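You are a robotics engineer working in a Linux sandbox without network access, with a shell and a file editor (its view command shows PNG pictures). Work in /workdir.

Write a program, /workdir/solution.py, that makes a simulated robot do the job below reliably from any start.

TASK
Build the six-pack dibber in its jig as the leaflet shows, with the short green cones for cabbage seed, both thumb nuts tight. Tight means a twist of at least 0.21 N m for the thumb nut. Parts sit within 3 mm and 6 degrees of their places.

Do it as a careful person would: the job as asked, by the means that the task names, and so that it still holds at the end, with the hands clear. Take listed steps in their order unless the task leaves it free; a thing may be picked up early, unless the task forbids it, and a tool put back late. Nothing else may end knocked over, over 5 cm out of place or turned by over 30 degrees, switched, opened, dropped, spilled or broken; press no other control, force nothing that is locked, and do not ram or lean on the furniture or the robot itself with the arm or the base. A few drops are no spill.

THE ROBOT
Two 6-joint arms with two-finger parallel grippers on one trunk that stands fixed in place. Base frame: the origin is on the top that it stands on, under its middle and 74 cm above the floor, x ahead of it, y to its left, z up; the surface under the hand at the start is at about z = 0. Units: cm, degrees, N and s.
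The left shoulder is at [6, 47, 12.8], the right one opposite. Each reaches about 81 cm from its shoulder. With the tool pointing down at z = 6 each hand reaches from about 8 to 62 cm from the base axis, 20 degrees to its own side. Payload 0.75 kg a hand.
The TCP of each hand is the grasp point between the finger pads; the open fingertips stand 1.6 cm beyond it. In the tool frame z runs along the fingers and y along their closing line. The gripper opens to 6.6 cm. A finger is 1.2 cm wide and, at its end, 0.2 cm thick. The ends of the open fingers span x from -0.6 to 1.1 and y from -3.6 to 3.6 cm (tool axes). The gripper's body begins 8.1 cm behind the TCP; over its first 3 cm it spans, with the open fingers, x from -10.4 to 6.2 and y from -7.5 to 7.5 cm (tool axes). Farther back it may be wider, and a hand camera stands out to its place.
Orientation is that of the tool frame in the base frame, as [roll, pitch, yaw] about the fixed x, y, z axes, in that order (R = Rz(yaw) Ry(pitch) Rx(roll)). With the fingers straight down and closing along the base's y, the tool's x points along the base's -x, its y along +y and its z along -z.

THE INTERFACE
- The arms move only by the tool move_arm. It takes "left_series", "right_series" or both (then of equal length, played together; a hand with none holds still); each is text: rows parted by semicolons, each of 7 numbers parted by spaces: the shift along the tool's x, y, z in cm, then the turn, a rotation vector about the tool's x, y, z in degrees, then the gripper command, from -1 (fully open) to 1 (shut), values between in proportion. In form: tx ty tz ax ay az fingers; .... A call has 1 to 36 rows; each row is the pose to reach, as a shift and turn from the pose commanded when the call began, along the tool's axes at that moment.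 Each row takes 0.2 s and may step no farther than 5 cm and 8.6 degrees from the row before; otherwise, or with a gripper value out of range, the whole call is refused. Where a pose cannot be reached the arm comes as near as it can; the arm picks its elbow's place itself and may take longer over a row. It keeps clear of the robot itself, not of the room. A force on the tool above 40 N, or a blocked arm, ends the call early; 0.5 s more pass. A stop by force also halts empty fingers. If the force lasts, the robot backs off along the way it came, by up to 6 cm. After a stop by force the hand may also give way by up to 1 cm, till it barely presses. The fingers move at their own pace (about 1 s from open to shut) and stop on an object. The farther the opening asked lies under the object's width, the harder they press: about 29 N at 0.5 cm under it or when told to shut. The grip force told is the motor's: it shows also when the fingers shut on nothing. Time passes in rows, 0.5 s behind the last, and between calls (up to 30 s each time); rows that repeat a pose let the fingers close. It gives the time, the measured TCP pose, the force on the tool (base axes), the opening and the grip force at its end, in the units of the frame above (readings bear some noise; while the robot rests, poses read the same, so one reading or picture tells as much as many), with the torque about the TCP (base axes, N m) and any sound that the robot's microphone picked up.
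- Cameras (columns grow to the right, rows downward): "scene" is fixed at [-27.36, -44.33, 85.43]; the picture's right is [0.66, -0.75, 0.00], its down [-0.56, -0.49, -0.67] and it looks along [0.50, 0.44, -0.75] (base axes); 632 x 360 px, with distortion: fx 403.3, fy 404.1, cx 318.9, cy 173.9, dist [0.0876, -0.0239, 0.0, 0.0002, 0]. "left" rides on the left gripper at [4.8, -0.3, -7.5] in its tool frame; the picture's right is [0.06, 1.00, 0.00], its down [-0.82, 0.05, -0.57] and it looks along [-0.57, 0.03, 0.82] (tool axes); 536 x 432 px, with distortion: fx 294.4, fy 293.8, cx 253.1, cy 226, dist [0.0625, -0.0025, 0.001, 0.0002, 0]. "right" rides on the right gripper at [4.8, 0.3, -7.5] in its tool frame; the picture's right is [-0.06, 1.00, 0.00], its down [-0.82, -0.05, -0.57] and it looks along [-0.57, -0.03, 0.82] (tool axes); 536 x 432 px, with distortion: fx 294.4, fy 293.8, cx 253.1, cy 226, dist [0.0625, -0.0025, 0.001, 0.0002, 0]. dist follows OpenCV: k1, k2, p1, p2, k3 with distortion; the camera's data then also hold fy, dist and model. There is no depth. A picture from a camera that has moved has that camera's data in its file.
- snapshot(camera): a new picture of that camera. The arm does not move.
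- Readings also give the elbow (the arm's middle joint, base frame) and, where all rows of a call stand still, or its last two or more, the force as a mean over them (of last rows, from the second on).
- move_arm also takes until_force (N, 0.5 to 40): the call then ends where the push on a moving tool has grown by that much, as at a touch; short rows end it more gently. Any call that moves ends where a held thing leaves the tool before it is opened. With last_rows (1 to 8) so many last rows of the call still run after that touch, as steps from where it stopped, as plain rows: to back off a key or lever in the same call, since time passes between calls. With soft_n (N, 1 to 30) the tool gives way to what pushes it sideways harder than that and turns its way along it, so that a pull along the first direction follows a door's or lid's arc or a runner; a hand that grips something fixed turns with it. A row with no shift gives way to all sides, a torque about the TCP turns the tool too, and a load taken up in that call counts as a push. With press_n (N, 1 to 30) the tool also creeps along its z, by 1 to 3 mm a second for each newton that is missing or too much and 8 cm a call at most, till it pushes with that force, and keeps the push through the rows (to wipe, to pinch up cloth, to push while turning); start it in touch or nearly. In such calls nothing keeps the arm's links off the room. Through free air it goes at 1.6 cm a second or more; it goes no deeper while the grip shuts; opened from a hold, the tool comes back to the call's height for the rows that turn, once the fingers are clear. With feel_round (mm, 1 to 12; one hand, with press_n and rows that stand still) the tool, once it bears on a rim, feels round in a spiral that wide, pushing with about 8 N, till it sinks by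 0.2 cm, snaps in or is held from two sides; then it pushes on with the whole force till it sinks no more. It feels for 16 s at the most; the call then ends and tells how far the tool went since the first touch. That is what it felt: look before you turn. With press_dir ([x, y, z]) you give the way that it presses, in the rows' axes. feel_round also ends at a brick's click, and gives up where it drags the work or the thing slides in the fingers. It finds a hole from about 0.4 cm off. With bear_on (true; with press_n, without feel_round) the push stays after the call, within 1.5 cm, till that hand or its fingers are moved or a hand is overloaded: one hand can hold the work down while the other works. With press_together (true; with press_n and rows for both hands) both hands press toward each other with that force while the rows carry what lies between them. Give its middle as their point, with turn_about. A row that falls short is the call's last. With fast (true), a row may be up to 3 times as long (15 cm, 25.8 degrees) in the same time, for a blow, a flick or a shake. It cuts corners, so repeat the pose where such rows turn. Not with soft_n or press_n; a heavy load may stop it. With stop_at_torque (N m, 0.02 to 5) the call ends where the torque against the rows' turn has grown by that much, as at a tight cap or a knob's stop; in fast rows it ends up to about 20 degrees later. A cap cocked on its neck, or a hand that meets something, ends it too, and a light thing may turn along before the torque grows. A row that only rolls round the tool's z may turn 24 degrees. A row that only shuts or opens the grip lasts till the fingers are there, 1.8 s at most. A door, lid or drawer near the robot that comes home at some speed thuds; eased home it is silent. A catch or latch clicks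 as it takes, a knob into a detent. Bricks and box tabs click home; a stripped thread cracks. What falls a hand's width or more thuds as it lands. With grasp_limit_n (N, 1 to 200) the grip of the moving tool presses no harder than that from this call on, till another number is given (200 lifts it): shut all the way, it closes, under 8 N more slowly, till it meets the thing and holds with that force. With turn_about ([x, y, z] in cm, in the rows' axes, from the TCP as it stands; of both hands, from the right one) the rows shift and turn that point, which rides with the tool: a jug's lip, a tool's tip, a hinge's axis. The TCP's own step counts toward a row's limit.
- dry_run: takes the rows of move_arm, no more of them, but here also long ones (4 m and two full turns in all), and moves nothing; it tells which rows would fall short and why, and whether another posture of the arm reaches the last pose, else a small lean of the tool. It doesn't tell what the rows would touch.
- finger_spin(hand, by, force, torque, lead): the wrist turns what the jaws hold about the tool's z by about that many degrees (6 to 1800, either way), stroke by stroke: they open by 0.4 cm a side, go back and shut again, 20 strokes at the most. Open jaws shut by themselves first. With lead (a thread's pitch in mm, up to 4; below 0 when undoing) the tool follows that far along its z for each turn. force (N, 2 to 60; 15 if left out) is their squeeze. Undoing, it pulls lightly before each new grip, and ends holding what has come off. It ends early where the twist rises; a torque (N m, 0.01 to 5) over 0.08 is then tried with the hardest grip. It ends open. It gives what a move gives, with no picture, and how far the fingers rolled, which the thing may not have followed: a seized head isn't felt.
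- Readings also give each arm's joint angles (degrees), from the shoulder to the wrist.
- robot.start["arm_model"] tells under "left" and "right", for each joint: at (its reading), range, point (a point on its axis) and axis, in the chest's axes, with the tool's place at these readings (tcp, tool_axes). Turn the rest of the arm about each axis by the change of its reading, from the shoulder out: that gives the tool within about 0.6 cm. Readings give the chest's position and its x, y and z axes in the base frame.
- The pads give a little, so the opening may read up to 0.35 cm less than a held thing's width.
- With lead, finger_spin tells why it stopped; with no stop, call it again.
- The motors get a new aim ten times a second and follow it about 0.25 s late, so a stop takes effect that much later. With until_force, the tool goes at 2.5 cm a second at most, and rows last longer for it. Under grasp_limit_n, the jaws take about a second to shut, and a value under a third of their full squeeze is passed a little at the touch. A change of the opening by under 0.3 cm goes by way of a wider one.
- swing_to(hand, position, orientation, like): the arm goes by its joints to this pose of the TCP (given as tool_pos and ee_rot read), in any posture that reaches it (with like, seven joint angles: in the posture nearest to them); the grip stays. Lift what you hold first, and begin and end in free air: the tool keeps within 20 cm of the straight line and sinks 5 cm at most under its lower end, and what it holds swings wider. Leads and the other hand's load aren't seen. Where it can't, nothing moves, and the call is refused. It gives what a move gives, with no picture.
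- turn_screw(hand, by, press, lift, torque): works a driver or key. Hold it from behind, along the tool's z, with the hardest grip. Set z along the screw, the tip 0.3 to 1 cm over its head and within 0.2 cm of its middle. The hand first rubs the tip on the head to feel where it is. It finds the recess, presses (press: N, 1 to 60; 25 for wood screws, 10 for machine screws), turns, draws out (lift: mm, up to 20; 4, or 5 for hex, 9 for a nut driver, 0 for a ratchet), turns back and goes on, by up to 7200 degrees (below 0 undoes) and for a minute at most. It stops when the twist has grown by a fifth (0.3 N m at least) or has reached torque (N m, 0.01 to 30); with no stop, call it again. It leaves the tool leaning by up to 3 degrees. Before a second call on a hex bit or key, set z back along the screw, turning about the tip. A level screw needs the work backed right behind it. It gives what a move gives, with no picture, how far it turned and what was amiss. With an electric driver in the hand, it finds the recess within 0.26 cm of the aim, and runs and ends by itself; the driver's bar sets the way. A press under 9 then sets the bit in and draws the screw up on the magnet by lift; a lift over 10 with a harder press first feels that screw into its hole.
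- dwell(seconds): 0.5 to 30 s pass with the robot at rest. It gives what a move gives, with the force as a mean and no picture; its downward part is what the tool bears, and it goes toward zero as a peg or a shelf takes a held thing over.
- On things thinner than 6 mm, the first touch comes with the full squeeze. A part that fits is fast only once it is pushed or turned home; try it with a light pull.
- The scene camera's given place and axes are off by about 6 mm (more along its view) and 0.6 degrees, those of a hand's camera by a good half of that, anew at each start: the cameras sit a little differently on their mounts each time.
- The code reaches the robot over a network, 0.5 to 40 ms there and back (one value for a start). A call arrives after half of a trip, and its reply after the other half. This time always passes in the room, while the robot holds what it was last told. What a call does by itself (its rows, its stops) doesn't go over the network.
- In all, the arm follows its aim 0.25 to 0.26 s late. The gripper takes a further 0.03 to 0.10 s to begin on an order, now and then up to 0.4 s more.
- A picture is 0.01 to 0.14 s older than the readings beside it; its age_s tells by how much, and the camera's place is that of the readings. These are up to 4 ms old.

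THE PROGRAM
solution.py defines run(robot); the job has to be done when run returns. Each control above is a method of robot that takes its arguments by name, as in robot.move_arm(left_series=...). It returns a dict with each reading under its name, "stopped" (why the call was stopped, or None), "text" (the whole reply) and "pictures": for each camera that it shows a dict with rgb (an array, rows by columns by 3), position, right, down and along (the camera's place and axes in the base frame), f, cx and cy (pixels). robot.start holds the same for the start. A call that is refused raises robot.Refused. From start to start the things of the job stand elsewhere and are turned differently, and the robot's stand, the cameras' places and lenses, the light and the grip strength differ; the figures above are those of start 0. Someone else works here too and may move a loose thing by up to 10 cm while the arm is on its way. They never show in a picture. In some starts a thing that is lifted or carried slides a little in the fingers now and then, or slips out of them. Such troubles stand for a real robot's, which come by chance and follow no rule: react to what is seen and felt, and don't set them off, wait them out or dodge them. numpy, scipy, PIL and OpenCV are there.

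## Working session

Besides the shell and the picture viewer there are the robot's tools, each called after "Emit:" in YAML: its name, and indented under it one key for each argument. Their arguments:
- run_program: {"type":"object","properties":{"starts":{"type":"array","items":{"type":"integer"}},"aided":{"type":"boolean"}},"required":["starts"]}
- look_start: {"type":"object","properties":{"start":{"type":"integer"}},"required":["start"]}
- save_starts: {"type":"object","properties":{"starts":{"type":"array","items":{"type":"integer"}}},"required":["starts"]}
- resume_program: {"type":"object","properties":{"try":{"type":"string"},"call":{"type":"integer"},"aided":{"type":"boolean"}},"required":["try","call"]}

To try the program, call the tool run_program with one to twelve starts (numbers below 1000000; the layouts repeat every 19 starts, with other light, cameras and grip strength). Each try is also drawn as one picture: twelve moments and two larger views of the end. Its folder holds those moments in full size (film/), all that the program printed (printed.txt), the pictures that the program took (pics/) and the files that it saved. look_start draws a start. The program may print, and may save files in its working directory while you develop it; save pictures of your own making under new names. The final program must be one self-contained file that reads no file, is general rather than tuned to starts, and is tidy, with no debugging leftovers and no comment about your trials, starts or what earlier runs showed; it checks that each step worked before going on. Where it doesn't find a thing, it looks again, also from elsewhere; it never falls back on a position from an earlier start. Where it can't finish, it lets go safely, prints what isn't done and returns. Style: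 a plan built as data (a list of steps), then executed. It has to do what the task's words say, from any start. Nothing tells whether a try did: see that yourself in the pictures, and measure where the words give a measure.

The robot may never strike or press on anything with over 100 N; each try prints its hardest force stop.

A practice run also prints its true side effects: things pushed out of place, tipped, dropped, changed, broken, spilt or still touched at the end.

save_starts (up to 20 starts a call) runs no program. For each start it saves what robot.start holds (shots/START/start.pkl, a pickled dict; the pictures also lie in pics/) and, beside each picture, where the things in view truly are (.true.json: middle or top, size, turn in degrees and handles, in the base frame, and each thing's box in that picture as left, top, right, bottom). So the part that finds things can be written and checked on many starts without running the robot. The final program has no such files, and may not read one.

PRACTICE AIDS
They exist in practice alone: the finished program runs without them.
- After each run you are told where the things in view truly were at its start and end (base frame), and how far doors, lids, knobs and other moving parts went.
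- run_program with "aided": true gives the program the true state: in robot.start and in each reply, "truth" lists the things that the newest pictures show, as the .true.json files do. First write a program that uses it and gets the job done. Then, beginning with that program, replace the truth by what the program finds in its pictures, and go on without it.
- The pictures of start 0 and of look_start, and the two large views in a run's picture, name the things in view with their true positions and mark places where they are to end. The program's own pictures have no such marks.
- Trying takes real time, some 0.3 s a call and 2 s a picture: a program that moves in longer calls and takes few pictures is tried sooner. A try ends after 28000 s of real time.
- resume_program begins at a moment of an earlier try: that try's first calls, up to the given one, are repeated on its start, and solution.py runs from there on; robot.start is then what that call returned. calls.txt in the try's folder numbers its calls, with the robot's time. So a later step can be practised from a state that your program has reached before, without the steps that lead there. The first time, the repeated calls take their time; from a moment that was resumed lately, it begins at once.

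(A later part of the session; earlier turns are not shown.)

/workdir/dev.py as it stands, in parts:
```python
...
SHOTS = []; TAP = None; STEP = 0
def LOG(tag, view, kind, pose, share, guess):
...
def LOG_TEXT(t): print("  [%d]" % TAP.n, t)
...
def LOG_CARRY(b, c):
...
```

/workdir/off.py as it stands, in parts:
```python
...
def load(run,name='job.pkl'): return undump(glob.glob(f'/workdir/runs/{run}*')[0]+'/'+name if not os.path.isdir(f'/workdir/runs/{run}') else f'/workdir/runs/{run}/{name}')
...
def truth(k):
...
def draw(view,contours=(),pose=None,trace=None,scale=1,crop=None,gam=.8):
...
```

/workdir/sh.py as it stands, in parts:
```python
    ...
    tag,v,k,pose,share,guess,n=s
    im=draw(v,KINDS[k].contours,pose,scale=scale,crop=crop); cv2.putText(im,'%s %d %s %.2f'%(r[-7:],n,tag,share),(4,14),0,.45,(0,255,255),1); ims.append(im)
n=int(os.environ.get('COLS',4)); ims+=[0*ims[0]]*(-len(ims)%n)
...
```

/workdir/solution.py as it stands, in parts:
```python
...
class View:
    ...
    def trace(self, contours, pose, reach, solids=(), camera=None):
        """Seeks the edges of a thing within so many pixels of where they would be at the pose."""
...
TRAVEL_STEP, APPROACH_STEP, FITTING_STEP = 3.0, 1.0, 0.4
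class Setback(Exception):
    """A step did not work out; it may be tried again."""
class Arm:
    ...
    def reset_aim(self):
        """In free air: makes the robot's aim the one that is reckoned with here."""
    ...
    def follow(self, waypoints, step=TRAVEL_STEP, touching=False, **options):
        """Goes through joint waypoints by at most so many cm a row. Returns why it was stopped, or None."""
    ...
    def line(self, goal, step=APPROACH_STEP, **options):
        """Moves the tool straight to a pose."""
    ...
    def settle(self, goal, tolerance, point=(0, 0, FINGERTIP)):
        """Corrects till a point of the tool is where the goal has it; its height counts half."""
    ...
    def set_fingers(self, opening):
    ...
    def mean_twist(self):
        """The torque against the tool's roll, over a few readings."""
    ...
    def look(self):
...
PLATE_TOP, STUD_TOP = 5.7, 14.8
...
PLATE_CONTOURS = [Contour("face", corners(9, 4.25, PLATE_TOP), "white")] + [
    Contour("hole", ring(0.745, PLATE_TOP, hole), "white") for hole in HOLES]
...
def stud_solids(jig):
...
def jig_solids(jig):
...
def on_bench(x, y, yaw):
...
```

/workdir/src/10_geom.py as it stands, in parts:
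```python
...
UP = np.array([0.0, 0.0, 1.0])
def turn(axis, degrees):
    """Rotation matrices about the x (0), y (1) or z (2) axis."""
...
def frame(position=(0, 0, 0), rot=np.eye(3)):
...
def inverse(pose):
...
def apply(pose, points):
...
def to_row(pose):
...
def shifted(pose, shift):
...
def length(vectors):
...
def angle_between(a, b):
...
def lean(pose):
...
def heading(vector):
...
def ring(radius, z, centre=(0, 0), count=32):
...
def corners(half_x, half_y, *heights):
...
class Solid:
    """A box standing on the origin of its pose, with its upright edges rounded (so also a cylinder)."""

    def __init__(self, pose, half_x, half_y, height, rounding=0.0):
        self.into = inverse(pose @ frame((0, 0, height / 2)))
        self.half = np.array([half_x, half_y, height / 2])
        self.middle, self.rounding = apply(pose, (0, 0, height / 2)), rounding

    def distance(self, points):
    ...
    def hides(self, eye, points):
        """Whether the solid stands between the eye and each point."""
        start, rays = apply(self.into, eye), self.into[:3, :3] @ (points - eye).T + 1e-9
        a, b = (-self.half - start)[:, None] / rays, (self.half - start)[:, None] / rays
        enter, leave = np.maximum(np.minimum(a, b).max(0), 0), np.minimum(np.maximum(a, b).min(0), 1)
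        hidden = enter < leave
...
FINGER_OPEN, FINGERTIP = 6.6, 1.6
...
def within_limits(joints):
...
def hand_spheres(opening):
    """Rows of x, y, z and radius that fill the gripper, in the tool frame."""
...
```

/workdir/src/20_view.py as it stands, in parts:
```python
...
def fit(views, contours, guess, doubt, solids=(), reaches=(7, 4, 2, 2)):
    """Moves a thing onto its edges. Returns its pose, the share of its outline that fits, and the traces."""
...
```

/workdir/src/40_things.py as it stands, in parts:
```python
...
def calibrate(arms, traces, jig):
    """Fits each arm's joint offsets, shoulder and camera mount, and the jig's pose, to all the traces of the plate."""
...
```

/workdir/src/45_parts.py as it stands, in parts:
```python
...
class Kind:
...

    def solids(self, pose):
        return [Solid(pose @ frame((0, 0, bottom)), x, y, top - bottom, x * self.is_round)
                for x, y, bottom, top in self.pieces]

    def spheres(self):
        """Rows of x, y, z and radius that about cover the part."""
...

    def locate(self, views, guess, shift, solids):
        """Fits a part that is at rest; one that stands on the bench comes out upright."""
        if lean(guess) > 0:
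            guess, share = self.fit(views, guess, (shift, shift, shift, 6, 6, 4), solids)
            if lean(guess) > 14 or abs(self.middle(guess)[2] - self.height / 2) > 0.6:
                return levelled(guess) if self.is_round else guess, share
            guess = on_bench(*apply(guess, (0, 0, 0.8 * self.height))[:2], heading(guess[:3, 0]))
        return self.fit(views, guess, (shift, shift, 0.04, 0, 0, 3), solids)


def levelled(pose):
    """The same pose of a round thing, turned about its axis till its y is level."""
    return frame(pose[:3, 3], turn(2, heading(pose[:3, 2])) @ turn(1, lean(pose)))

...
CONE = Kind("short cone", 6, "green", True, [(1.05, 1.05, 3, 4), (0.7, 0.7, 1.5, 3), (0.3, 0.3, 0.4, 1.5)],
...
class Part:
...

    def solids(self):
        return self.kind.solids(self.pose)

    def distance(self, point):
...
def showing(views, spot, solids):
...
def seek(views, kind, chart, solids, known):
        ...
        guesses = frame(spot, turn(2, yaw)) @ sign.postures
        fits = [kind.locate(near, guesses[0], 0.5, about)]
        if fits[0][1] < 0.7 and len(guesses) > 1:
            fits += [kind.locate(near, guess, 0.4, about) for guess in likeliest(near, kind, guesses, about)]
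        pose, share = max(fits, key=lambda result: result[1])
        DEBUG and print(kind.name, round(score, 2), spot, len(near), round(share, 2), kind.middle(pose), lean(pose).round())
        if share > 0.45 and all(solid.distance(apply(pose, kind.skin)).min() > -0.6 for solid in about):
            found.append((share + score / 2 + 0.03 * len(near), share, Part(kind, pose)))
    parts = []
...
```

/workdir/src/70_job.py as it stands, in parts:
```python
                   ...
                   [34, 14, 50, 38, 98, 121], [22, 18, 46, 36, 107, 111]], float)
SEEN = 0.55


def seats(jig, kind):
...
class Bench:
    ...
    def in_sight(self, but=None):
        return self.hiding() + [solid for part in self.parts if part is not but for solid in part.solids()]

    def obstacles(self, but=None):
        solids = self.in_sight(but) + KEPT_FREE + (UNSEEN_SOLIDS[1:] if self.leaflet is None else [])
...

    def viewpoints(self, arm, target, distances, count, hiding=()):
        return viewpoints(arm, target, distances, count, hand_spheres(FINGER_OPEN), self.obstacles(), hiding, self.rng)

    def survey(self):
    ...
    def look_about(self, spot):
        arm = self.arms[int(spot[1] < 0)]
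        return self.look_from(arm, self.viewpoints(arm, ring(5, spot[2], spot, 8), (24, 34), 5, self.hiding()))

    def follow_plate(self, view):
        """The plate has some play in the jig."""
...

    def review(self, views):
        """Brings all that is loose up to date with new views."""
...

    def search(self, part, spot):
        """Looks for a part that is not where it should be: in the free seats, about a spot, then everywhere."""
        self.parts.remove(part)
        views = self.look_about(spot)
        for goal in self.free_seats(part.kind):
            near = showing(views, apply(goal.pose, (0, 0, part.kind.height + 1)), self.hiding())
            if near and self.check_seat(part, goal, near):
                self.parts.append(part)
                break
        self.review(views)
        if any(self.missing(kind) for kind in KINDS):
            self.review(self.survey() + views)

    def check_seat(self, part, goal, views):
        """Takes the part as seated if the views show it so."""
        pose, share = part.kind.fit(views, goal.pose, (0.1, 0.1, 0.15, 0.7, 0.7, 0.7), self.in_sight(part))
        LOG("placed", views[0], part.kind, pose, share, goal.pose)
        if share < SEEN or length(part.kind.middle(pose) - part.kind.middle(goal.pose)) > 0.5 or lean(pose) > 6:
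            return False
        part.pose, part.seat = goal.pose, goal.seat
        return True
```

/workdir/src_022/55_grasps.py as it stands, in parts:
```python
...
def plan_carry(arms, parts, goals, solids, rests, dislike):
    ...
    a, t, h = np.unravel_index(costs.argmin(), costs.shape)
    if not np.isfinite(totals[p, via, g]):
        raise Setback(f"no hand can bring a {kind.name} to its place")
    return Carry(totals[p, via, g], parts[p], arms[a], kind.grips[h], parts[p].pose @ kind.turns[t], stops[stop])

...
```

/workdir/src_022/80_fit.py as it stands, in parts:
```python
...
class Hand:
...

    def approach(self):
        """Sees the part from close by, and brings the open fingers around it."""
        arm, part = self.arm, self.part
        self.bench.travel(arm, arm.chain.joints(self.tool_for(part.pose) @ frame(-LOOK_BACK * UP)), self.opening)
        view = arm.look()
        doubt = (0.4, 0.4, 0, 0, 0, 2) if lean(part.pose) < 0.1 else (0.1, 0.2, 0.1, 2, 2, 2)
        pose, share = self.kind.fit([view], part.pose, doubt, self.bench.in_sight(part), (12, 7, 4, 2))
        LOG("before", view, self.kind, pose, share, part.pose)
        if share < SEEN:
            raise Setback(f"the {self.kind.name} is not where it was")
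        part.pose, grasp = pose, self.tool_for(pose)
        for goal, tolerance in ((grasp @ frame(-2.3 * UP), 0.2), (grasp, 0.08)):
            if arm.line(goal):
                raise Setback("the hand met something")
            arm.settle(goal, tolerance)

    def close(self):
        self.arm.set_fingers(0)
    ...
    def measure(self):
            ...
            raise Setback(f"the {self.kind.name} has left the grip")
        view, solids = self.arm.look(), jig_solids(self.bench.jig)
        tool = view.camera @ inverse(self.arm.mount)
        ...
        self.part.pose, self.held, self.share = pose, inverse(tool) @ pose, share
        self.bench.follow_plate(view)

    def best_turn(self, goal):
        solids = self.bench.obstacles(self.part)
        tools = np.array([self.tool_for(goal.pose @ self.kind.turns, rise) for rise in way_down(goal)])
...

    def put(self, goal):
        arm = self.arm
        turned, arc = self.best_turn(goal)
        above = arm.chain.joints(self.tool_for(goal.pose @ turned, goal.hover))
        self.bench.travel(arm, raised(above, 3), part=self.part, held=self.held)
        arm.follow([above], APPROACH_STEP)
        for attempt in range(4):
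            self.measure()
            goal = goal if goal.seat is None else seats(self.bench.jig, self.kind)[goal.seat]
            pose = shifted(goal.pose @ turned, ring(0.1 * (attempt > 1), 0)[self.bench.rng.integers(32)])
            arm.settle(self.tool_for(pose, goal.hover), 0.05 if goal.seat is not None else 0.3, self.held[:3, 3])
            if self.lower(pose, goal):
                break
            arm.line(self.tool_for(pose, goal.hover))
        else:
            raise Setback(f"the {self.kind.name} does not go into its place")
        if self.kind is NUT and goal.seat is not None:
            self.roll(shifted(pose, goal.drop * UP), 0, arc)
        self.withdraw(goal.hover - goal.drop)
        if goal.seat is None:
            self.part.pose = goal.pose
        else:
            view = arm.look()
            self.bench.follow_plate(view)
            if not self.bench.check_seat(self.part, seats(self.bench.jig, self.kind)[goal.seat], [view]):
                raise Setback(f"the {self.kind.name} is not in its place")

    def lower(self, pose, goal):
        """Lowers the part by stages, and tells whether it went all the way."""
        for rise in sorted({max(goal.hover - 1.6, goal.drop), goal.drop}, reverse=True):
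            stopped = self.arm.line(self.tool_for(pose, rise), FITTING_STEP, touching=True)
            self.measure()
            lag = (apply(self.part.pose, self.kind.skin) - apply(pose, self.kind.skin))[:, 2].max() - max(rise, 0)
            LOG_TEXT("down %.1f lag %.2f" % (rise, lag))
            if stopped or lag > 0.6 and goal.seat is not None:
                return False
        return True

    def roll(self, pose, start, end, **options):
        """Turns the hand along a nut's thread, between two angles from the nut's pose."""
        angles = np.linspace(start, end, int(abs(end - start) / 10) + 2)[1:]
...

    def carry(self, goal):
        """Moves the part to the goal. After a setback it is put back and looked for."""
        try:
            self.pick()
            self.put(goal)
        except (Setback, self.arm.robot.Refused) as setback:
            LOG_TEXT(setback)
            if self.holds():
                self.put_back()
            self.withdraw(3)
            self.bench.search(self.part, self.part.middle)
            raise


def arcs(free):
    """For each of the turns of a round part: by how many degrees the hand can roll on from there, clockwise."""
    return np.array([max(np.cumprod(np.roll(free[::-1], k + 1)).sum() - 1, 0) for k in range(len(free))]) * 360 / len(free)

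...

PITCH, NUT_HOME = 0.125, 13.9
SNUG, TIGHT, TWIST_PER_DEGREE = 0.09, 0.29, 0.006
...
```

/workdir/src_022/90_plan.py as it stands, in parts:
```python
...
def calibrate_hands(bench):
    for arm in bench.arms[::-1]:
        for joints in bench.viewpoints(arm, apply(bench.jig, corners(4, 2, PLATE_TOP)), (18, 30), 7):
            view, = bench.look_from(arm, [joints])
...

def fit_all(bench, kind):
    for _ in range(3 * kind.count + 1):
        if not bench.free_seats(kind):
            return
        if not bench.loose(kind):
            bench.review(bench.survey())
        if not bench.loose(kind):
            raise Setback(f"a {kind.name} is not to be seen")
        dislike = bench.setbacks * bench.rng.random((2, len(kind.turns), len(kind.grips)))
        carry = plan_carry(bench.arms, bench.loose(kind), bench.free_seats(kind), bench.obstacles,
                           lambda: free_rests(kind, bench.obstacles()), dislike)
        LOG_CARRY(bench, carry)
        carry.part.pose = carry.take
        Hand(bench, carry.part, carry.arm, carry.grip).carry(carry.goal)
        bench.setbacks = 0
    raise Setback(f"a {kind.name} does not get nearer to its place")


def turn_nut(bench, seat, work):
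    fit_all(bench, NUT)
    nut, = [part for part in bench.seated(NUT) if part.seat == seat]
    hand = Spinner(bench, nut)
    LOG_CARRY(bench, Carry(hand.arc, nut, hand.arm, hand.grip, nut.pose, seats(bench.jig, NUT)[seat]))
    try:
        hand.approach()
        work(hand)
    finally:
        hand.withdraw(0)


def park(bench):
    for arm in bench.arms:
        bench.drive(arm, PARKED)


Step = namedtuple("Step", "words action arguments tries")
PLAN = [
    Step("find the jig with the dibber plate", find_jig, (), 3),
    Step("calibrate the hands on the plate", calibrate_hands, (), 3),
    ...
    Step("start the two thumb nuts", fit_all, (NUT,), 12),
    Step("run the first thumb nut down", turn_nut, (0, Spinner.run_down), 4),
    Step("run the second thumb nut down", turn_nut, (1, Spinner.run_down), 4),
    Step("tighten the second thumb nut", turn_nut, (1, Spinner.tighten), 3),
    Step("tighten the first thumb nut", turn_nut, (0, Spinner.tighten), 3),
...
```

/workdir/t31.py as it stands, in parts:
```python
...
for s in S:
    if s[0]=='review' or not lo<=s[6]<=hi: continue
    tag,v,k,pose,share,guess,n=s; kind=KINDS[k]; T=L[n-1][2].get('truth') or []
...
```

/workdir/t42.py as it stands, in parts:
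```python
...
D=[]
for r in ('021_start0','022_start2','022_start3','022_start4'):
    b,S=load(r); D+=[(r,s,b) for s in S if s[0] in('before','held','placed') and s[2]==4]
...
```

View /workdir/v.png

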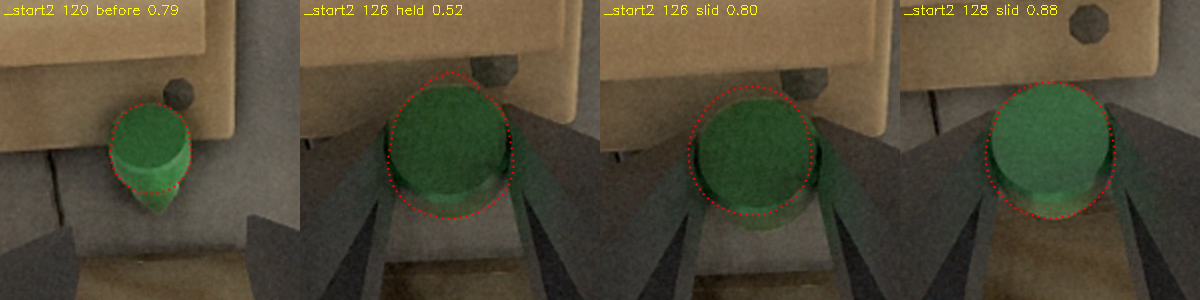

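```bash
cd /workdir; python t31.py 022_start2 168 193; python - <<'EOF'
from off import *
b,S=load('022_start2')
ims=[]
for s in S:
    if s[0]!='review' and 178<=s[6]<=193:
        tag,v,k,pose,share,guess,n=s
        im=draw(v,KINDS[k].contours,pose,scale=2,crop=150); cv2.putText(im,'%d %s %.2f'%(n,tag,share),(4,14),0,.45,(0,255,255),1); ims.append(im)
ims+=[0*ims[0]]*(-len(ims)%4)
cv2.imwrite('v.png',np.vstack([np.hstack(ims[i:i+4]) for i in range(0,len(ims),4)]))
EOF
python t36.py 022_start2 "short cone" 184 195
```

```text
168 placed 1.0 [ 32.39 -10.06   4.56] yaw 90.2 lean 0.1 ([32.0, -10.0, 4.7], 106.0, 0) [ 0.39 -0.06 -0.14]
171 before 0.92 [34.32 28.62  1.94] yaw -75.0 lean 0.0 ([34.2, 28.7, 2.0], -59.0, 0) [ 0.12 -0.08 -0.06]
177 held 1.0 [34.3  28.62  1.95] yaw -74.7 lean 0.1 ([34.2, 28.7, 2.0], -60.0, 1) [ 0.1  -0.08 -0.05]
179 held 1.0 [34.51 28.69  5.21] yaw -74.4 lean 0.4 ([34.4, 28.8, 5.3], -59.0, 1) [ 0.11 -0.11 -0.09]
182 held 0.98 [28.13 -6.05  8.5 ] yaw -0.1 lean 0.1 ([27.8, -6.0, 8.6], 15.0, 1) [ 0.33 -0.05 -0.1 ]
190 held 0.56 [28.38 -5.99  6.73] yaw 0.3 lean 0.2 ([27.8, -5.9, 6.8], 15.0, 1) [ 0.58 -0.09 -0.07]
190 slid 0.8 [27.77 -6.02  7.21] yaw 0.3 lean 6.3 ([27.8, -5.9, 6.8], 15.0, 1) [-0.03 -0.12  0.41]
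192 held 0.25 [27.96 -6.03  5.54] yaw -0.6 lean 0.2 ([28.1, -6.0, 5.1], 15.0, 7) [-0.14 -0.03  0.44]
192 slid 0.25 [27.75 -5.87  5.43] yaw -0.6 lean 8.3 ([28.1, -6.0, 5.1], 15.0, 7) [-0.35  0.13  0.33]
[ 30.25 -10.     0.  ] 90.27301068746286
184 l 3 0.65 [27.91 -6.02 11.21] [0 0 3] 1.91 [([27.8, -14.1, 4.7], 15.0, 0), ([25.9, 4.4, 1.4], 32.0, 51), ([27.8, -6.0, 8.7], 15.0, 1), ([32.0, -5.9, 4.7], -180.0, 0), ([32.0, -10.0, 4.7], 106.0, 0)] [([29.9, -10.1, 9.7], -90.0, 0)]
185 l 3 0.13 [27.97 -6.01 10.9 ] [-1  2  2] 1.91 [([27.8, -14.1, 4.7], 15.0, 0), ([25.9, 4.4, 1.4], 32.0, 51), ([27.8, -6.0, 8.4], 15.0, 1), ([32.0, -5.9, 4.7], -180.0, 0), ([32.0, -10.0, 4.7], 106.0, 0)] [([29.9, -10.1, 9.7], -90.0, 0)]
186 l 3 0.55 [27.99 -6.16 11.26] [-2 10 -1] 1.91 [([27.8, -14.1, 4.7], 15.0, 0), ([25.9, 4.4, 1.4], 32.0, 51), ([27.8, -6.1, 8.7], 15.0, 0), ([32.0, -5.9, 4.7], -180.0, 0), ([32.0, -10.0, 4.7], 106.0, 0)] [([29.9, -10.1, 9.7], -90.0, 0)]
187 l 3 0.42 [27.97 -5.95 11.17] [-2  9  0] 1.91 [([27.8, -14.1, 4.7], 15.0, 0), ([25.9, 4.4, 1.4], 32.0, 51), ([27.8, -5.9, 8.6], 16.0, 1), ([32.0, -5.9, 4.7], -180.0, 0), ([32.0, -10.0, 4.7], 106.0, 0)] [([29.9, -10.1, 9.7], -90.0, 0)]
188 l 3 0.45 [28.03 -6.06 11.18] [-2  7 -1] 1.91 [([27.8, -14.1, 4.7], 15.0, 0), ([25.9, 4.4, 1.4], 32.0, 51), ([27.8, -6.0, 8.7], 15.0, 1), ([32.0, -5.9, 4.7], -180.0, 0), ([32.0, -10.0, 4.7], 106.0, 0)] [([29.9, -10.1, 9.7], -90.0, 0)]
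189 l 7 2.26 [28.   -5.96  9.35] [-4 10  0] 1.91 [([27.8, -14.1, 4.7], 15.0, 0), ([25.9, 4.4, 1.4], 32.0, 51), ([27.8, -5.9, 6.8], 15.0, 1), ([32.0, -5.9, 4.7], -180.0, 0), ([32.0, -10.0, 4.7], 106.0, 0)] [([29.9, -10.1, 9.7], -90.0, 0)]
191 l 8 1.37 [27.94 -5.99  7.6 ] [ -1 -11   5] 1.91 [([27.9, -14.1, 4.7], 15.0, 0), ([25.9, 4.4, 1.4], 32.0, 51), ([28.1, -6.0, 5.1], 15.0, 7), ([32.1, -5.9, 4.7], 180.0, 0), ([32.1, -10.0, 4.7], 106.0, 0)] [([30.0, -10.1, 9.7], -90.0, 0)]
193 l 14 10.91 [27.98 -6.01 18.74] [-4 16 -5] 1.91 [([27.9, -14.1, 4.7], 15.0, 0), ([25.9, 4.4, 1.4], 32.0, 51), ([28.1, -6.0, 16.2], 15.0, 7), ([32.1, -6.0, 4.7], 180.0, 0), ([32.1, -10.0, 4.7], 106.0, 0)] [([30.0, -10.1, 9.7], -90.0, 0)]
194 l 20 37.73 [34.33 28.82  7.22] [ 1 -1  4] 1.91 [([34.2, 28.7, 4.7], -59.0, 1)] []
```

View /workdir/v.png

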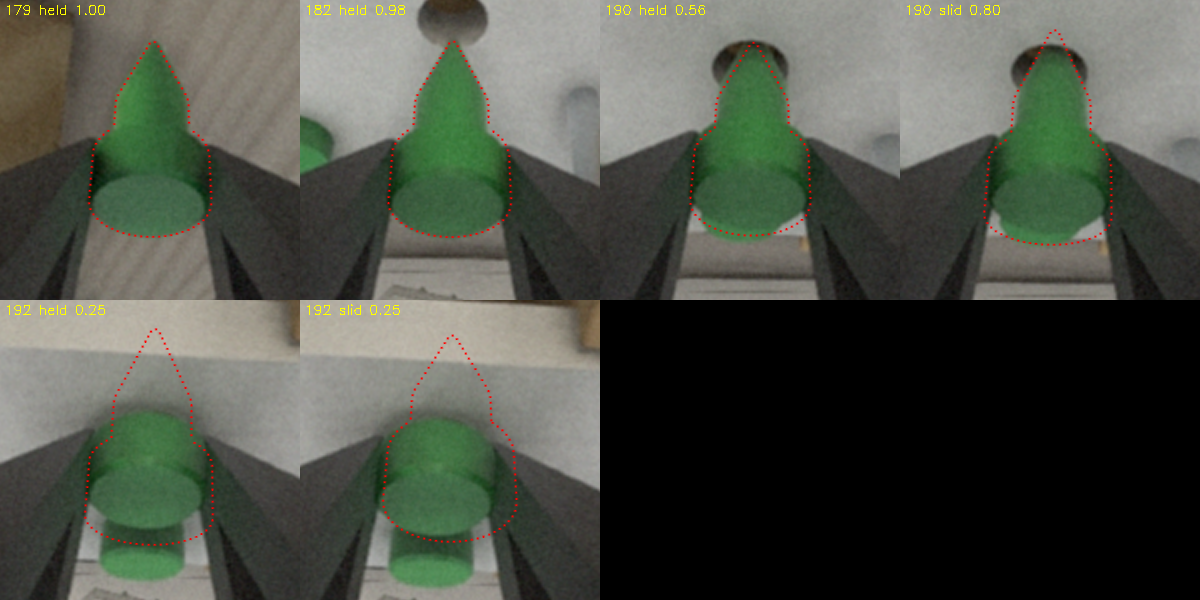

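```bash
cd /workdir; python - <<'EOF'
from off import *
for r in ('021_start0','022_start2','022_start3','022_start4'):
    b,S=load(r)
    for s in S:
        if s[0] in ('placed','before') and s[2] in (1,2,3,4) and s[5][2,3]>5 and s[4]>.3:
            tag,v,k,pose,share,guess,n=s
            p,sh=KINDS[k].fit([v],pose,(.3,.3,0,0,0,1),())
            print(r,n,tag,KINDS[k].name,'%.2f'%share,(pose-guess)[:3,3], '%.2f'%sh,(p-guess)[:3,3])
EOF
```

```text
021_start0 270 placed keeper plate 0.99 [ 0.06  0.1  -0.17] 0.92 [ 0.06  0.1  -0.17]
021_start0 295 placed spacer 0.94 [ 0.02 -0.11 -0.03] 0.80 [ 0.02 -0.1  -0.03]
021_start0 320 placed spacer 0.93 [ 0.07 -0.1  -0.12] 0.81 [ 0.07 -0.1  -0.12]
021_start0 341 placed handle 0.88 [ 0.11 -0.06 -0.05] 0.82 [ 0.11 -0.04 -0.05]
021_start0 370 placed thumb nut 0.72 [-0.01  0.01 -0.27] 0.72 [-0.    0.01 -0.27]
021_start0 396 placed thumb nut 0.78 [ 0.06 -0.01 -0.05] 0.81 [ 0.05 -0.02 -0.05]
021_start0 399 before thumb nut 0.77 [ 0.13 -0.    0.  ] 0.75 [ 0.13 -0.    0.  ]
021_start0 482 before thumb nut 0.74 [ 0.19 -0.04  0.  ] 0.78 [ 0.21 -0.04  0.  ]
021_start0 552 before thumb nut 0.67 [-0.03 -0.09  0.  ] 0.68 [-0.03 -0.09  0.  ]
021_start0 727 before thumb nut 0.75 [ 0.03 -0.23  0.  ] 0.76 [ 0.04 -0.23  0.  ]
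021_start0 745 before thumb nut 0.78 [-0.02 -0.15  0.  ] 0.70 [-0.02 -0.15  0.  ]
022_start2 352 placed keeper plate 1.00 [ 0.07  0.07 -0.12] 0.95 [ 0.07  0.08 -0.12]
022_start2 377 placed spacer 0.98 [ 0.06 -0.07 -0.02] 0.81 [ 0.06 -0.07 -0.02]
022_start2 399 placed spacer 0.93 [ 0.07 -0.06 -0.03] 0.75 [ 0.07 -0.06 -0.03]
022_start2 421 placed handle 0.78 [0.08 0.28 0.06] 0.68 [0.08 0.32 0.06]
022_start2 444 placed thumb nut 0.78 [ 0.07 -0.09 -0.2 ] 0.79 [ 0.07 -0.1  -0.2 ]
022_start2 466 placed thumb nut 0.73 [ 0.07 -0.08 -0.2 ] 0.68 [ 0.06 -0.09 -0.2 ]
022_start2 469 before thumb nut 0.71 [0.18 0.   0.  ] 0.83 [0.18 0.01 0.  ]
022_start2 526 before thumb nut 0.73 [0.26 0.06 0.  ] 0.72 [0.26 0.06 0.  ]
022_start2 613 before thumb nut 0.63 [-0.09 -0.35  0.  ] 0.65 [-0.1  -0.34  0.  ]
022_start2 688 before thumb nut 0.83 [-0.02  0.01  0.  ] 0.74 [-0.04 -0.02  0.  ]
022_start2 939 before thumb nut 0.73 [0.11 0.19 0.  ] 0.77 [0.12 0.2  0.  ]
022_start3 326 placed keeper plate 0.94 [ 0.04 -0.02 -0.16] 0.88 [ 0.04 -0.02 -0.16]
022_start3 353 placed spacer 0.98 [ 0.02 -0.06  0.03] 0.80 [ 0.02 -0.06  0.03]
022_start3 372 placed spacer 1.00 [ 0.   -0.05  0.05] 0.90 [ 0.   -0.05  0.05]
022_start3 401 placed handle 0.83 [ 0.06 -0.01 -0.03] 0.82 [ 0.06 -0.02 -0.03]
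022_start3 420 placed thumb nut 0.86 [ 0.07  0.01 -0.08] 0.87 [ 0.06  0.01 -0.08]
022_start3 607 placed thumb nut 0.88 [ 0.05 -0.04  0.01] 0.90 [ 0.06 -0.04  0.01]
022_start3 610 before thumb nut 0.69 [0.06 0.02 0.  ] 0.68 [0.06 0.01 0.  ]
022_start3 697 before thumb nut 0.81 [ 0.13 -0.07  0.  ] 0.81 [ 0.13 -0.06  0.  ]
022_start3 759 before thumb nut 0.76 [-0.03 -0.11  0.  ] 0.80 [-0.04 -0.11  0.  ]
022_start3 962 before thumb nut 0.87 [0.   0.04 0.  ] 0.86 [0.   0.03 0.  ]
022_start3 1172 before thumb nut 0.68 [0.   0.08 0.  ] 0.66 [-0.    0.08  0.  ]
022_start3 1249 before thumb nut 0.62 [ 0.06 -0.22  0.  ] 0.69 [ 0.04 -0.19  0.  ]
022_start3 1293 before thumb nut 0.63 [ 0.04 -0.04  0.  ] 0.66 [ 0.03 -0.04  0.  ]
022_start4 314 placed keeper plate 0.95 [-0.03  0.05 -0.09] 0.92 [-0.03  0.06 -0.09]
022_start4 345 placed spacer 1.00 [-0.02 -0.04  0.01] 0.82 [-0.02 -0.04  0.01]
022_start4 370 placed spacer 0.92 [-0.02 -0.04 -0.13] 0.80 [-0.02 -0.04 -0.13]
022_start4 499 placed handle 0.74 [-0.07 -0.01 -0.03] 0.68 [-0.07 -0.01 -0.03]
022_start4 523 placed thumb nut 0.87 [-0.    0.01 -0.15] 0.87 [-0.    0.01 -0.15]
```

```bash
cd /workdir; python - <<'EOF'
def sub(f,a,b,n=1):
    s=open('src/'+f).read(); assert s.count(a)>=1,(f,a); open('src/'+f,'w').write(s.replace(a,b,n))
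def between(f,a,b,new):
    s=open('src/'+f).read(); i=s.index(a); j=s.index(b,i) if b else len(s); open('src/'+f,'w').write(s[:i]+new+s[j:])
# solids that blend with what is in front of them
sub('10_geom.py','''    def __init__(self, pose, half_x, half_y, height, rounding=0.0):
''','''    def __init__(self, pose, half_x, half_y, height, rounding=0.0, alike=False):
''')
sub('10_geom.py','''        self.middle, self.rounding = apply(pose, (0, 0, height / 2)), rounding
''','''        self.rounding, self.alike = rounding, alike
''')
sub('10_geom.py','''        """Whether the solid stands between the eye and each point."""''','''        """Whether the solid stands between the eye and each point; one that looks alike also hides it from behind."""''')
sub('10_geom.py','np.minimum(np.maximum(a, b).min(0), 1)','np.minimum(np.maximum(a, b).min(0), 9 if self.alike else 1)')
sub('45_parts.py','''    def solids(self, pose):
        return [Solid(pose @ frame((0, 0, bottom)), x, y, top - bottom, x * self.is_round)
                for x, y, bottom, top in self.pieces]

''','')
sub('45_parts.py','''    def solids(self):
        return self.kind.solids(self.pose)
''','''    def solids(self, alike=False):
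        return [Solid(self.pose @ frame((0, 0, bottom)), x, y, top - bottom, x * self.kind.is_round, alike)
                for x, y, bottom, top in self.kind.pieces]
''')
sub('45_parts.py','''        if share > 0.45 and all(solid.distance(apply(pose, kind.skin)).min() > -0.6 for solid in about):
''','''        if share > 0.45:
''')
sub('45_parts.py','''        fits = [kind.locate(near, guesses[0], 0.5, about)]
        if fits[0][1] < 0.7 and len(guesses) > 1:
            fits += [kind.locate(near, guess, 0.4, about) for guess in likeliest(near, kind, guesses, about)]
        pose, share = max(fits, key=lambda result: result[1])
''','''        fits = [kind.locate(near, guesses[0], 0.5, about)]
        if fits[0][1] < 0.7 and len(guesses) > 1:
            fits += [kind.locate(near, guess, 0.4, about) for guess in likeliest(near, kind, guesses, about)]
        pose, share = max(fits, key=lambda result: result[1])
''')
between('45_parts.py','    def locate(','\n\ndef levelled','''    def locate(self, views, guess, shift, solids):
        """Fits a part that is at rest; one that stands on the bench comes out upright, one sunk into things fits ill."""
        pose, share = self.fit(views, guess, (shift, shift, shift, 6, 6, 4), solids) if lean(guess) > 0 else (guess, 0)
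        if lean(pose) < 14 and abs(self.middle(pose)[2] - self.height / 2) < 0.6:
            guess = on_bench(*apply(pose, (0, 0, 0.8 * self.height))[:2], heading(pose[:3, 0]))
        if lean(guess) == 0:
            pose, share = self.fit(views, guess, (shift, shift, 0.04, 0, 0, 3), solids)
        skin = apply(pose, self.skin)
        sunk = min([skin[:, 2].min()] + [solid.distance(skin).min() for solid in solids]) < -0.6
        return levelled(pose) if self.is_round and lean(pose) > 0 else pose, 0 if sunk else share
''')
between('50_routes.py','def viewpoints(',None,'''def viewpoints(arm, target, distances, solids, hiding, rng):
    """Joint angles from which the hand camera sees the target points."""
    tries = 4000
    towards = turn(2, rng.uniform(0, 360, tries)) @ turn(1, 180 - 42 * np.sqrt(rng.random(tries)))
    cameras = frame(target.mean(0) - rng.uniform(*distances, (tries, 1)) * towards[:, :, 2],
                    towards @ turn(2, rng.uniform(0, 360, tries)) @ turn(0, -18))
    joints = arm.chain.joints(cameras @ inverse(arm.mount))
    usable = within_limits(joints) & within_limits(joints + 6) & within_limits(joints - 6) & (abs(joints[:, 3]) < 65)
    joints, eyes = joints[usable], cameras[usable, :3, 3]
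    usable = room(arm.chain, joints, hand_spheres(FINGER_OPEN), solids).min(-1) > TRAVEL_ROOM + 1
    for solid in hiding:
        usable &= np.array([solid.hides(eye, target).mean() < 0.3 for eye in eyes], bool)
    return joints[usable]


def unlikeness(joints, other):
    return length((joints - other) * (1, 1, 1, 1, 1, 0.4))


def most_unlike(joints, count):
    """So many of the sets of joint angles, as unlike each other as can be."""
    chosen = []
    while len(chosen) < min(count, len(joints)):
        chosen.append(joints[np.min([unlikeness(joints, other) for other in chosen or [joints.mean(0)]], 0).argmax()])
    return sorted(chosen, key=lambda angles: angles[5])
''')
sub('70_job.py','''        return self.hiding() + [solid for part in self.parts if part is not but for solid in part.solids()]
''','''        return self.hiding() + [solid for part in self.parts if part is not but
                                for solid in part.solids(but is not None and part.kind is but.kind)]
''')
sub('70_job.py','''    def viewpoints(self, arm, target, distances, count, hiding=()):
        return viewpoints(arm, target, distances, count, hand_spheres(FINGER_OPEN), self.obstacles(), hiding, self.rng)
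''','''    def viewpoints(self, arm, target, distances, hiding=()):
        return viewpoints(arm, target, distances, self.obstacles(), hiding, self.rng)
''')
sub('70_job.py','self.viewpoints(arm, ring(5, spot[2], spot, 8), (24, 34), 5, self.hiding())','most_unlike(self.viewpoints(arm, ring(5, spot[2], spot, 8), (24, 34), self.hiding()), 5)')
sub('90_plan.py','bench.viewpoints(arm, apply(bench.jig, corners(4, 2, PLATE_TOP)), (18, 30), 7)','most_unlike(bench.viewpoints(arm, apply(bench.jig, corners(4, 2, PLATE_TOP)), (18, 30)), 7)')
between('70_job.py','    def follow_plate(','    def review(','''    def follow_plate(self, views):
        """The plate has some play in the jig. Tells whether the views show where it is now."""
        solids = stud_solids(self.jig) + [solid for part in self.parts for solid in part.solids()]
        pose, share, traces = fit(views, PLATE_CONTOURS, self.jig, (0.15, 0.15, 0, 0, 0, 0.7), solids)
        LOG_TEXT("plate %.2f %d %s" % (share, sum(trace.sought.sum() for trace in traces), to_row(inverse(self.jig) @ pose)))
        SHOTS.append(("plate", views[0], -1, pose, share, self.jig, TAP and TAP.n))
        if share < 0.7 or sum(trace.sought.sum() for trace in traces) < 80:
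            return False
        for part in self.parts:
            if part.seat is not None:
                part.pose = pose @ inverse(self.jig) @ part.pose
        self.jig = pose
        return True

    def sight_plate(self, arm, like):
        """Looks steeply down on the plate, with the arm in a posture like the given one."""
        middle = apply(self.jig, (0, 0, PLATE_TOP))
        places = self.viewpoints(arm, middle[None], (21, 27))
        slants = angle_between((arm.chain.pose(places) @ arm.mount)[:, :3, 3] - middle, UP)
        for joints in places[np.argsort(unlikeness(places, like) + 2 * slants)[:40:15]]:
            if self.follow_plate(self.look_from(arm, [joints])):
                return

''')
between('70_job.py','    def search(',None,'''    def search(self, part, spot):
        """Looks for a part that is not where it should be: in the free seats, about a spot, then everywhere."""
        self.parts.remove(part)
        part.seat, views = None, self.look_about(spot)
        for goal in self.free_seats(part.kind):
            near = showing(views, apply(goal.pose, (0, 0, part.kind.height + 1)), self.hiding())
            if near and self.check_seat(part, goal, near):
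                self.parts.append(part)
                break
        self.review(views)
        if any(self.missing(kind) for kind in KINDS):
            self.review(self.survey() + views)

    def check_seat(self, part, goal, views):
        """Takes the part as seated if the views show it so. A nut may be anywhere along its thread."""
        kind, travel = part.kind, goal.pose[2, 3] - NUT_HOME if part.kind is NUT else 0
        pose, share = max((kind.fit(views, shifted(goal.pose, -depth * UP), (0.1, 0.1, 0.15, 0.7, 0.7, 0.7), self.in_sight(part))
                           for depth in np.arange(0, travel + 0.1, 0.375)), key=lambda result: result[1])
        seat = shifted(goal.pose, -np.clip(goal.pose[2, 3] - pose[2, 3], 0, travel) * UP)
        LOG("placed", views[0], kind, pose, share, goal.pose)
        if share < SEEN or length(kind.middle(pose) - kind.middle(seat)) > 0.5 or lean(pose) > 6:
            return False
        part.pose, part.seat = seat, goal.seat
        return True
''')
sub('70_job.py','SEEN = 0.55\n','SEEN = 0.55\nPITCH, NUT_HOME = 0.125, 13.9\n')
between('80_fit.py','    def approach(','    def close(','''    def approach(self):
        """Brings the open fingers around the part, seeing it from ever closer by."""
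        arm, part = self.arm, self.part
        self.bench.travel(arm, arm.chain.joints(self.tool_for(part.pose) @ frame(-LOOK_BACK * UP)), self.opening)
        for back, tolerance in ((LOOK_BACK / 3, 0.2), (0, 0.08)):
            view = arm.look()
            doubt = (0.4, 0.4, 0, 0, 0, 2) if lean(part.pose) < 0.1 else (0.1, 0.2, 0.1, 2, 2, 2)
            pose, share = self.kind.fit([view], part.pose, doubt, self.bench.in_sight(part), (12, 7, 4, 2))
            LOG("before", view, self.kind, pose, share, part.pose)
            if share < SEEN - 0.1 * (not back):
                raise Setback(f"the {self.kind.name} is not where it was")
            part.pose, goal = pose, self.tool_for(pose) @ frame(-back * UP)
            if arm.line(goal):
                raise Setback("the hand met something")
            arm.settle(goal, tolerance)

''')
sub('80_fit.py','view, solids = self.arm.look(), jig_solids(self.bench.jig)','view, solids = self.arm.look(), self.bench.in_sight(self.part)')
sub('80_fit.py','''        self.bench.follow_plate(view)

    def best_turn''','''
    def best_turn''')
between('80_fit.py','    def put(self','    def roll(','''    def put(self, goal):
        """Sets the part down; a seat is sought by tries that spiral outward."""
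        arm = self.arm
        turned, arc = self.best_turn(goal)
        above = arm.chain.joints(self.tool_for(goal.pose @ turned, goal.hover))
        self.bench.travel(arm, raised(above, 3), part=self.part, held=self.held)
        arm.follow([above], APPROACH_STEP)
        for attempt in range(16):
            self.measure()
            pose = shifted(goal.pose @ turned, 0.11 * np.sqrt(attempt) * turn(2, 137.5 * attempt)[:, 0])
            arm.settle(self.tool_for(pose, goal.hover), 0.05 if goal.seat is not None else 0.3, self.held[:3, 3])
            if self.lower(pose, goal):
                break
            arm.line(self.tool_for(pose, goal.hover))
        else:
            raise Setback(f"the {self.kind.name} does not go into its place")
        if self.kind is NUT and goal.seat is not None:
            self.roll(shifted(pose, goal.drop * UP), 0, arc)
        self.withdraw(goal.hover - goal.drop)
        self.part.pose = goal.pose
        if goal.seat is not None and not self.bench.check_seat(self.part, goal, [arm.look()]):
            raise Setback(f"the {self.kind.name} is not in its place")

    def lower(self, pose, goal):
        """Lowers the part by stages, and tells whether it has found its way in."""
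        for depth, allowed in ((1.6, 0.55), (3.6, 1.2)):
            rise = goal.hover - depth
            if goal.seat is None or rise < goal.drop + 0.2:
                break
            stopped = self.arm.line(self.tool_for(pose, rise), FITTING_STEP, touching=True)
            if self.kind is not CONE:
                self.measure()
            lag = (apply(self.arm.pose @ self.held, self.kind.skin) - apply(pose, self.kind.skin))[:, 2].max() - rise
            LOG_TEXT("down %.1f lag %.2f" % (rise, lag))
            if stopped or lag > allowed:
                return False
        self.arm.line(self.tool_for(pose, goal.drop), FITTING_STEP, touching=True)
        LOG_TEXT("down lag %s" % ((self.arm.pose @ self.held - pose)[:3, 3]))
        return True

''')
between('80_fit.py','    def carry(','\n\ndef arcs','''    def carry(self, goal):
        """Moves the part to the goal. After a setback it is put back and looked for."""
        if goal.seat is not None and self.kind is not CONE:
            self.bench.sight_plate(self.arm, self.arm.chain.joints(self.tool_for(goal.pose @ self.best_turn(goal)[0], goal.hover)))
            goal = seats(self.bench.jig, self.kind)[goal.seat]
        try:
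            self.pick()
            self.put(goal)
        except (Setback, self.arm.robot.Refused) as setback:
            LOG_TEXT(setback)
            if self.holds():
                self.put_back()
            spot = self.kind.middle(self.arm.pose @ self.held) if self.arm.asked_opening == 0 else self.part.middle
            self.withdraw(3)
            self.bench.search(self.part, np.minimum(spot, (np.inf, np.inf, PLATE_TOP)))
            raise
''')
between('80_fit.py','PITCH, NUT_HOME = ',None,'''SNUG, TIGHT, AMPLY_TIGHT, TWIST_PER_DEGREE = 0.15, 0.28, 0.34, 0.006


class Spinner(Hand):
    """A hand that turns a nut on its stud, stroke by stroke. The twists that it reads include about 0.06 N m of friction."""

    def __init__(self, bench, nut, enough_arc):
        poses = frame(nut.pose[:3, 3]) @ NUT.turns
        options = [(arm, grip, arcs(np.isfinite(strain(
            arm, np.array([shifted(poses @ grip.tool, rise * UP) for rise in (-0.5, 1.5)]),
            hand_spheres(grip.width + 1.3), bench.obstacles(nut))))) for arm in bench.arms for grip in NUT.grips if grip.seats]
        arm, grip, arc = max(options, key=lambda option: min(option[2].max(), enough_arc + option[2].max() / 100)
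                             - 2 * abs(option[1].tilt))
        if not arc.max():
            raise Setback("no hand can turn the thumb nut")
        super().__init__(bench, nut, arm, grip)
        self.opening, self.arc, self.turned, nut.pose = grip.width + 1.3, arc.max(), 0, poses[arc.argmax()]

    def roll_back(self, tolerance):
        """Opens and returns to where a stroke begins."""
        arm, nut = self.arm, self.part
        arm.set_fingers(self.opening)
        arm.reset_aim()
        nut.pose = shifted(nut.pose, -min(PITCH * self.turned / 360, nut.pose[2, 3] - NUT_HOME) * UP)
        if self.roll(nut.pose, self.turned, 0):
            raise Setback("the hand met something")
        arm.settle(self.tool_for(nut.pose), tolerance)
        self.turned = 0

    def advance(self, degrees, **options):
        """Turns on by so many degrees, as far as the stroke allows. Returns why it was stopped, or None."""
        start, self.turned = self.turned, min(self.turned + degrees, self.arc)
        stopped = self.roll(self.part.pose, start, self.turned, **options)
        if stopped:
            self.turned = max((heading(self.part.pose[:3, 0]) - heading((self.arm.pose @ self.held)[:3, 0]) + 10) % 360 - 10, 1)
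        if not self.holds():
            raise Setback("the thumb nut has left the grip")
        return stopped

    def spin(self):
        """Whole strokes, while the nut is far from the handle and turns freely."""
        while self.part.pose[2, 3] > NUT_HOME + 0.3:
            self.close()
            stopped = self.advance(self.arc, stop_at_torque=0.14)
            LOG_TEXT("spin %d z %.2f %s" % (self.turned, self.part.pose[2, 3], self.arm.pose[:3, 3]))
            self.roll_back(0.13)
            if stopped:
                return

    def stroke(self, wanted):
        """One stroke, by steps that shorten as the twist nears the wanted one. Returns the highest twist."""
        idle = self.arm.mean_twist()
        self.close()
        step, end, most = 6, self.arc, 0
        while self.turned < end and most < wanted:
            if self.advance(step, **({"stop_at_torque": 0.1} if step > 30 else {})):
                break
            twist = self.arm.mean_twist() - idle
            LOG_TEXT("turn %d %.2f w %.2f z %.2f" % (self.turned, twist, self.arm.opening, self.part.pose[2, 3]))
            step, most = 120, max(most, twist)
            if most > SNUG - 0.02:
                step, end = np.clip(0.5 * (wanted - most) / TWIST_PER_DEGREE, 4, 20), min(end, self.turned + 50)
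        return most

    def turn_to(self, wanted):
        """Turns till the twist is read; three strokes that come near it before the fingers slip also do."""
        self.spin()
        near = 0
        for _ in range(int(3000 / self.arc) + 10):
            most = self.stroke(wanted)
            near += most > wanted - AMPLY_TIGHT + TIGHT and wanted > SNUG
            if most >= wanted or near == 3:
                return
            self.roll_back(0.08)
        raise Setback("the thumb nut does not get tight")
''')
between('90_plan.py','def fit_all(','def park(','''def fit_all(bench, kind):
    for _ in range(3 * kind.count + 1):
        if not bench.free_seats(kind):
            return
        if not bench.loose(kind):
            bench.review(bench.survey())
        if not bench.loose(kind):
            raise Setback(f"a {kind.name} is not to be seen")
        dislike = bench.setbacks * bench.rng.random((2, len(kind.turns), len(kind.grips)))
        carry = plan_carry(bench.arms, bench.loose(kind), bench.free_seats(kind), bench.obstacles,
                           lambda: free_rests(kind, bench.obstacles()), dislike)
        LOG_CARRY(bench, carry)
        if np.isinf(carry.cost):
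            bench.search(carry.part, carry.part.middle)
            raise Setback(f"no hand can bring a {kind.name} to its place")
        carry.part.pose = carry.take
        Hand(bench, carry.part, carry.arm, carry.grip).carry(carry.goal)
        bench.setbacks = 0
    raise Setback(f"a {kind.name} does not get nearer to its place")


def turn_nut(bench, seat, twist):
    fit_all(bench, NUT)
    nut, = [part for part in bench.seated(NUT) if part.seat == seat]
    hand = Spinner(bench, nut, 360 if twist == SNUG else 60)
    LOG_CARRY(bench, Carry(hand.arc, nut, hand.arm, hand.grip, nut.pose, seats(bench.jig, NUT)[seat]))
    try:
        hand.approach()
        hand.turn_to(twist + (0.003 * abs(hand.grip.tilt)))
    except Setback as setback:
        LOG_TEXT(setback)
        hand.withdraw(0)
        bench.search(nut, nut.middle)
        raise
    hand.withdraw(0)


''')
s=open('src/90_plan.py').read().replace('Spinner.run_down','SNUG').replace('Spinner.tighten','AMPLY_TIGHT'); open('src/90_plan.py','w').write(s)
sub('55_grasps.py','''    if not np.isfinite(totals[p, via, g]):
        raise Setback(f"no hand can bring a {kind.name} to its place")
''','')
sub('80_fit.py','''            near += most > wanted - AMPLY_TIGHT + TIGHT and wanted > SNUG
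''','''            near += most > max(wanted - 0.06, TIGHT)
''')
EOF
grep -n "\.middle\b" src/*.py | grep -v "part\|kind\|nut\|self.middle" ; sed -i "s/im=draw(v,KINDS\[k\].contours/im=draw(v,KINDS[k].contours if k>=0 else PLATE_CONTOURS/" sh.py; sed -i "s/if s\[0\]=='review' or not/if s[0] in('review','plate') or not/" t31.py
cat >> off.py <<'EOF'
Solid.alike=False
EOF
./build.sh dev.py r.py x8.py; python -m pyflakes solution.py 2>&1 | head; ls t*.py | tr '\n' ' '
```

```text
python3.13: No module named pyflakes
t1.py t10.py t11.py t12.py t2.py t20.py t21.py t22.py t23.py t24.py t25.py t26.py t3.py t30.py t31.py t32.py t33.py t34.py t35.py t36.py t37.py t38.py t39.py t4.py t40.py t41.py t42.py t5.py t6.py t7.py t8.py t9.py tools_m.py 
```

```bash
cd /workdir; cat > t43.py <<'EOF'
from off import *
import time
for r in sys.argv[1:]:
    b,S=load(r); k=int(r.split('start')[1]); V=[s for s in S if s[0]=='review'][0][1]
    t=time.time(); b.jig,m=calibrate(b.arms,b.plate_traces,b.jig); b.parts=[]; b.block=None; b.review(V); print(r,'miss %.3f'%m,'%.1fs'%(time.time()-t))
    T=truth(k)
    for p in b.parts:
        t=min(T,key=lambda t:length(np.array(t['centre'])-p.middle)); e=p.middle-t['centre']
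        if length(e)>.55 or abs(lean(p.pose)-t.get('tilt',0))>6 or p.kind.name not in t['name']: print('   ',p.kind.name,t['name'],e,lean(p.pose),t.get('tilt'))
    t0=time.time(); P=b.viewpoints(b.arms[0],apply(b.jig,(0,0,5.7))[None],(21,27)); mid=apply(b.jig,(0,0,5.7))
    sl=angle_between((b.arms[0].chain.pose(P)@b.arms[0].mount)[:,:3,3]-mid,UP); print('   parts',len(b.parts),'viewpoints',len(P),np.percentile(sl,(0,10,50)),'%.1fs'%(time.time()-t0))
    c=plan_carry(b.arms,b.loose(CONE)[:],b.free_seats(CONE),b.obstacles,lambda:free_rests(CONE,b.obstacles()),0)
    for p in b.loose(CONE):
        if lean(p.pose)>1:
            c=plan_carry(b.arms,[p],b.free_seats(CONE),b.obstacles,lambda:free_rests(CONE,b.obstacles()),0); print('   lying',p.middle,c.cost,c.grip.tilt,c.grip.width,c.goal.seat)
EOF
python t43.py 022_start1 022_start2 022_start3 022_start4 022_start13 022_start14 2>&1 | cut -c1-160
```

```text
  [0] parts leaflet True block [27.45 22.13] [('short ', 37.0, 29.6, 2.0, 0), ('short ', 13.1, 12.6, 1.9, 0), ('short ', 35.9, 20.5, 1.6, 37), ('short ', 41.6, 
022_start1 miss 0.152 15.7s
    short cone short cone [-0.64  0.25 -0.04] 0.0 0
    short cone short cone [-0.5   0.28 -0.12] 37.318849177326705 39
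    thumb nut thumb nut [-0.56  0.24 -0.03] 0.0 0
   parts 12 viewpoints 768 [ 1.73 14.29 29.65] 0.3s
   lying [35.9  20.48  1.58] 0.11185055281122794 -10 2.1 3
   lying [ 33.24 -17.     1.99] 15.341050637837197 -90 1.4 None
  [0] parts leaflet True block [28.23 16.93] [('short ', 37.9, 8.5, 1.9, 0), ('short ', 15.3, 6.4, 1.9, 0), ('short ', 42.6, -5.7, 1.9, 0), ('short ', 20.1, -6.
022_start2 miss 0.153 10.1s
    spacer thumb nut [ 7.15 -3.75  1.02] 0.0 0
   parts 12 viewpoints 457 [ 3.19 18.92 31.47] 0.2s
   lying [26.08  4.36  1.28] 2.25 45 2.1 0
  [0] parts leaflet True block [12.97 22.03] [('short ', -1.2, 16.2, 2.0, 0), ('short ', 4.3, 8.5, 1.9, 0), ('short ', 3.1, 21.7, 2.0, 0), ('short ', 25.0, 16.1
022_start3 miss 0.130 9.2s
   parts 12 viewpoints 527 [ 1.29 10.88 25.64] 0.3s
  [0] parts leaflet True block [39.27 21.31] [('short ', 34.6, 37.6, 2.0, 0), ('short ', 50.2, 3.5, 1.9, 0), ('short ', 22.3, 22.5, 2.0, 0), ('short ', 50.6, -8
022_start4 miss 0.155 15.8s
   parts 11 viewpoints 604 [ 4.76 19.   32.68] 0.3s
  [0] parts leaflet True block [38.27 32.36] [('short ', 28.4, 27.9, 1.9, 0), ('short ', 31.8, 0.9, 1.9, 0), ('short ', 52.2, 25.7, 1.9, 0), ('short ', 26.7, 40
022_start13 miss 0.159 13.6s
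    short cone short cone [ 0.39 -0.03 -0.09] 16.759354844682733 0
    keeper plate keeper plate [0.51 0.39 0.05] 0.0 0
    spacer spacer [ 0.37  0.44 -0.05] 0.0 0
    handle dibber handle [ 0.46  0.38 -0.09] 0.0 0
   parts 12 viewpoints 1111 [ 1.51 13.5  30.12] 0.4s
   lying [38.59 43.97  1.91] 0.0030096268378255677 0 2.1 3
  [0] parts leaflet True block [22.7  22.03] [('short ', 13.9, 14.3, 1.9, 0), ('short ', 30.1, 11.5, 1.9, 0), ('short ', 10.3, 21.8, 1.9, 0), ('short ', 16.5, 5
022_start14 miss 0.152 13.4s
    short cone short cone [-3.9   7.51 -0.11] 0.0 0
   parts 12 viewpoints 883 [ 0.45 14.22 29.5 ] 0.3s
```

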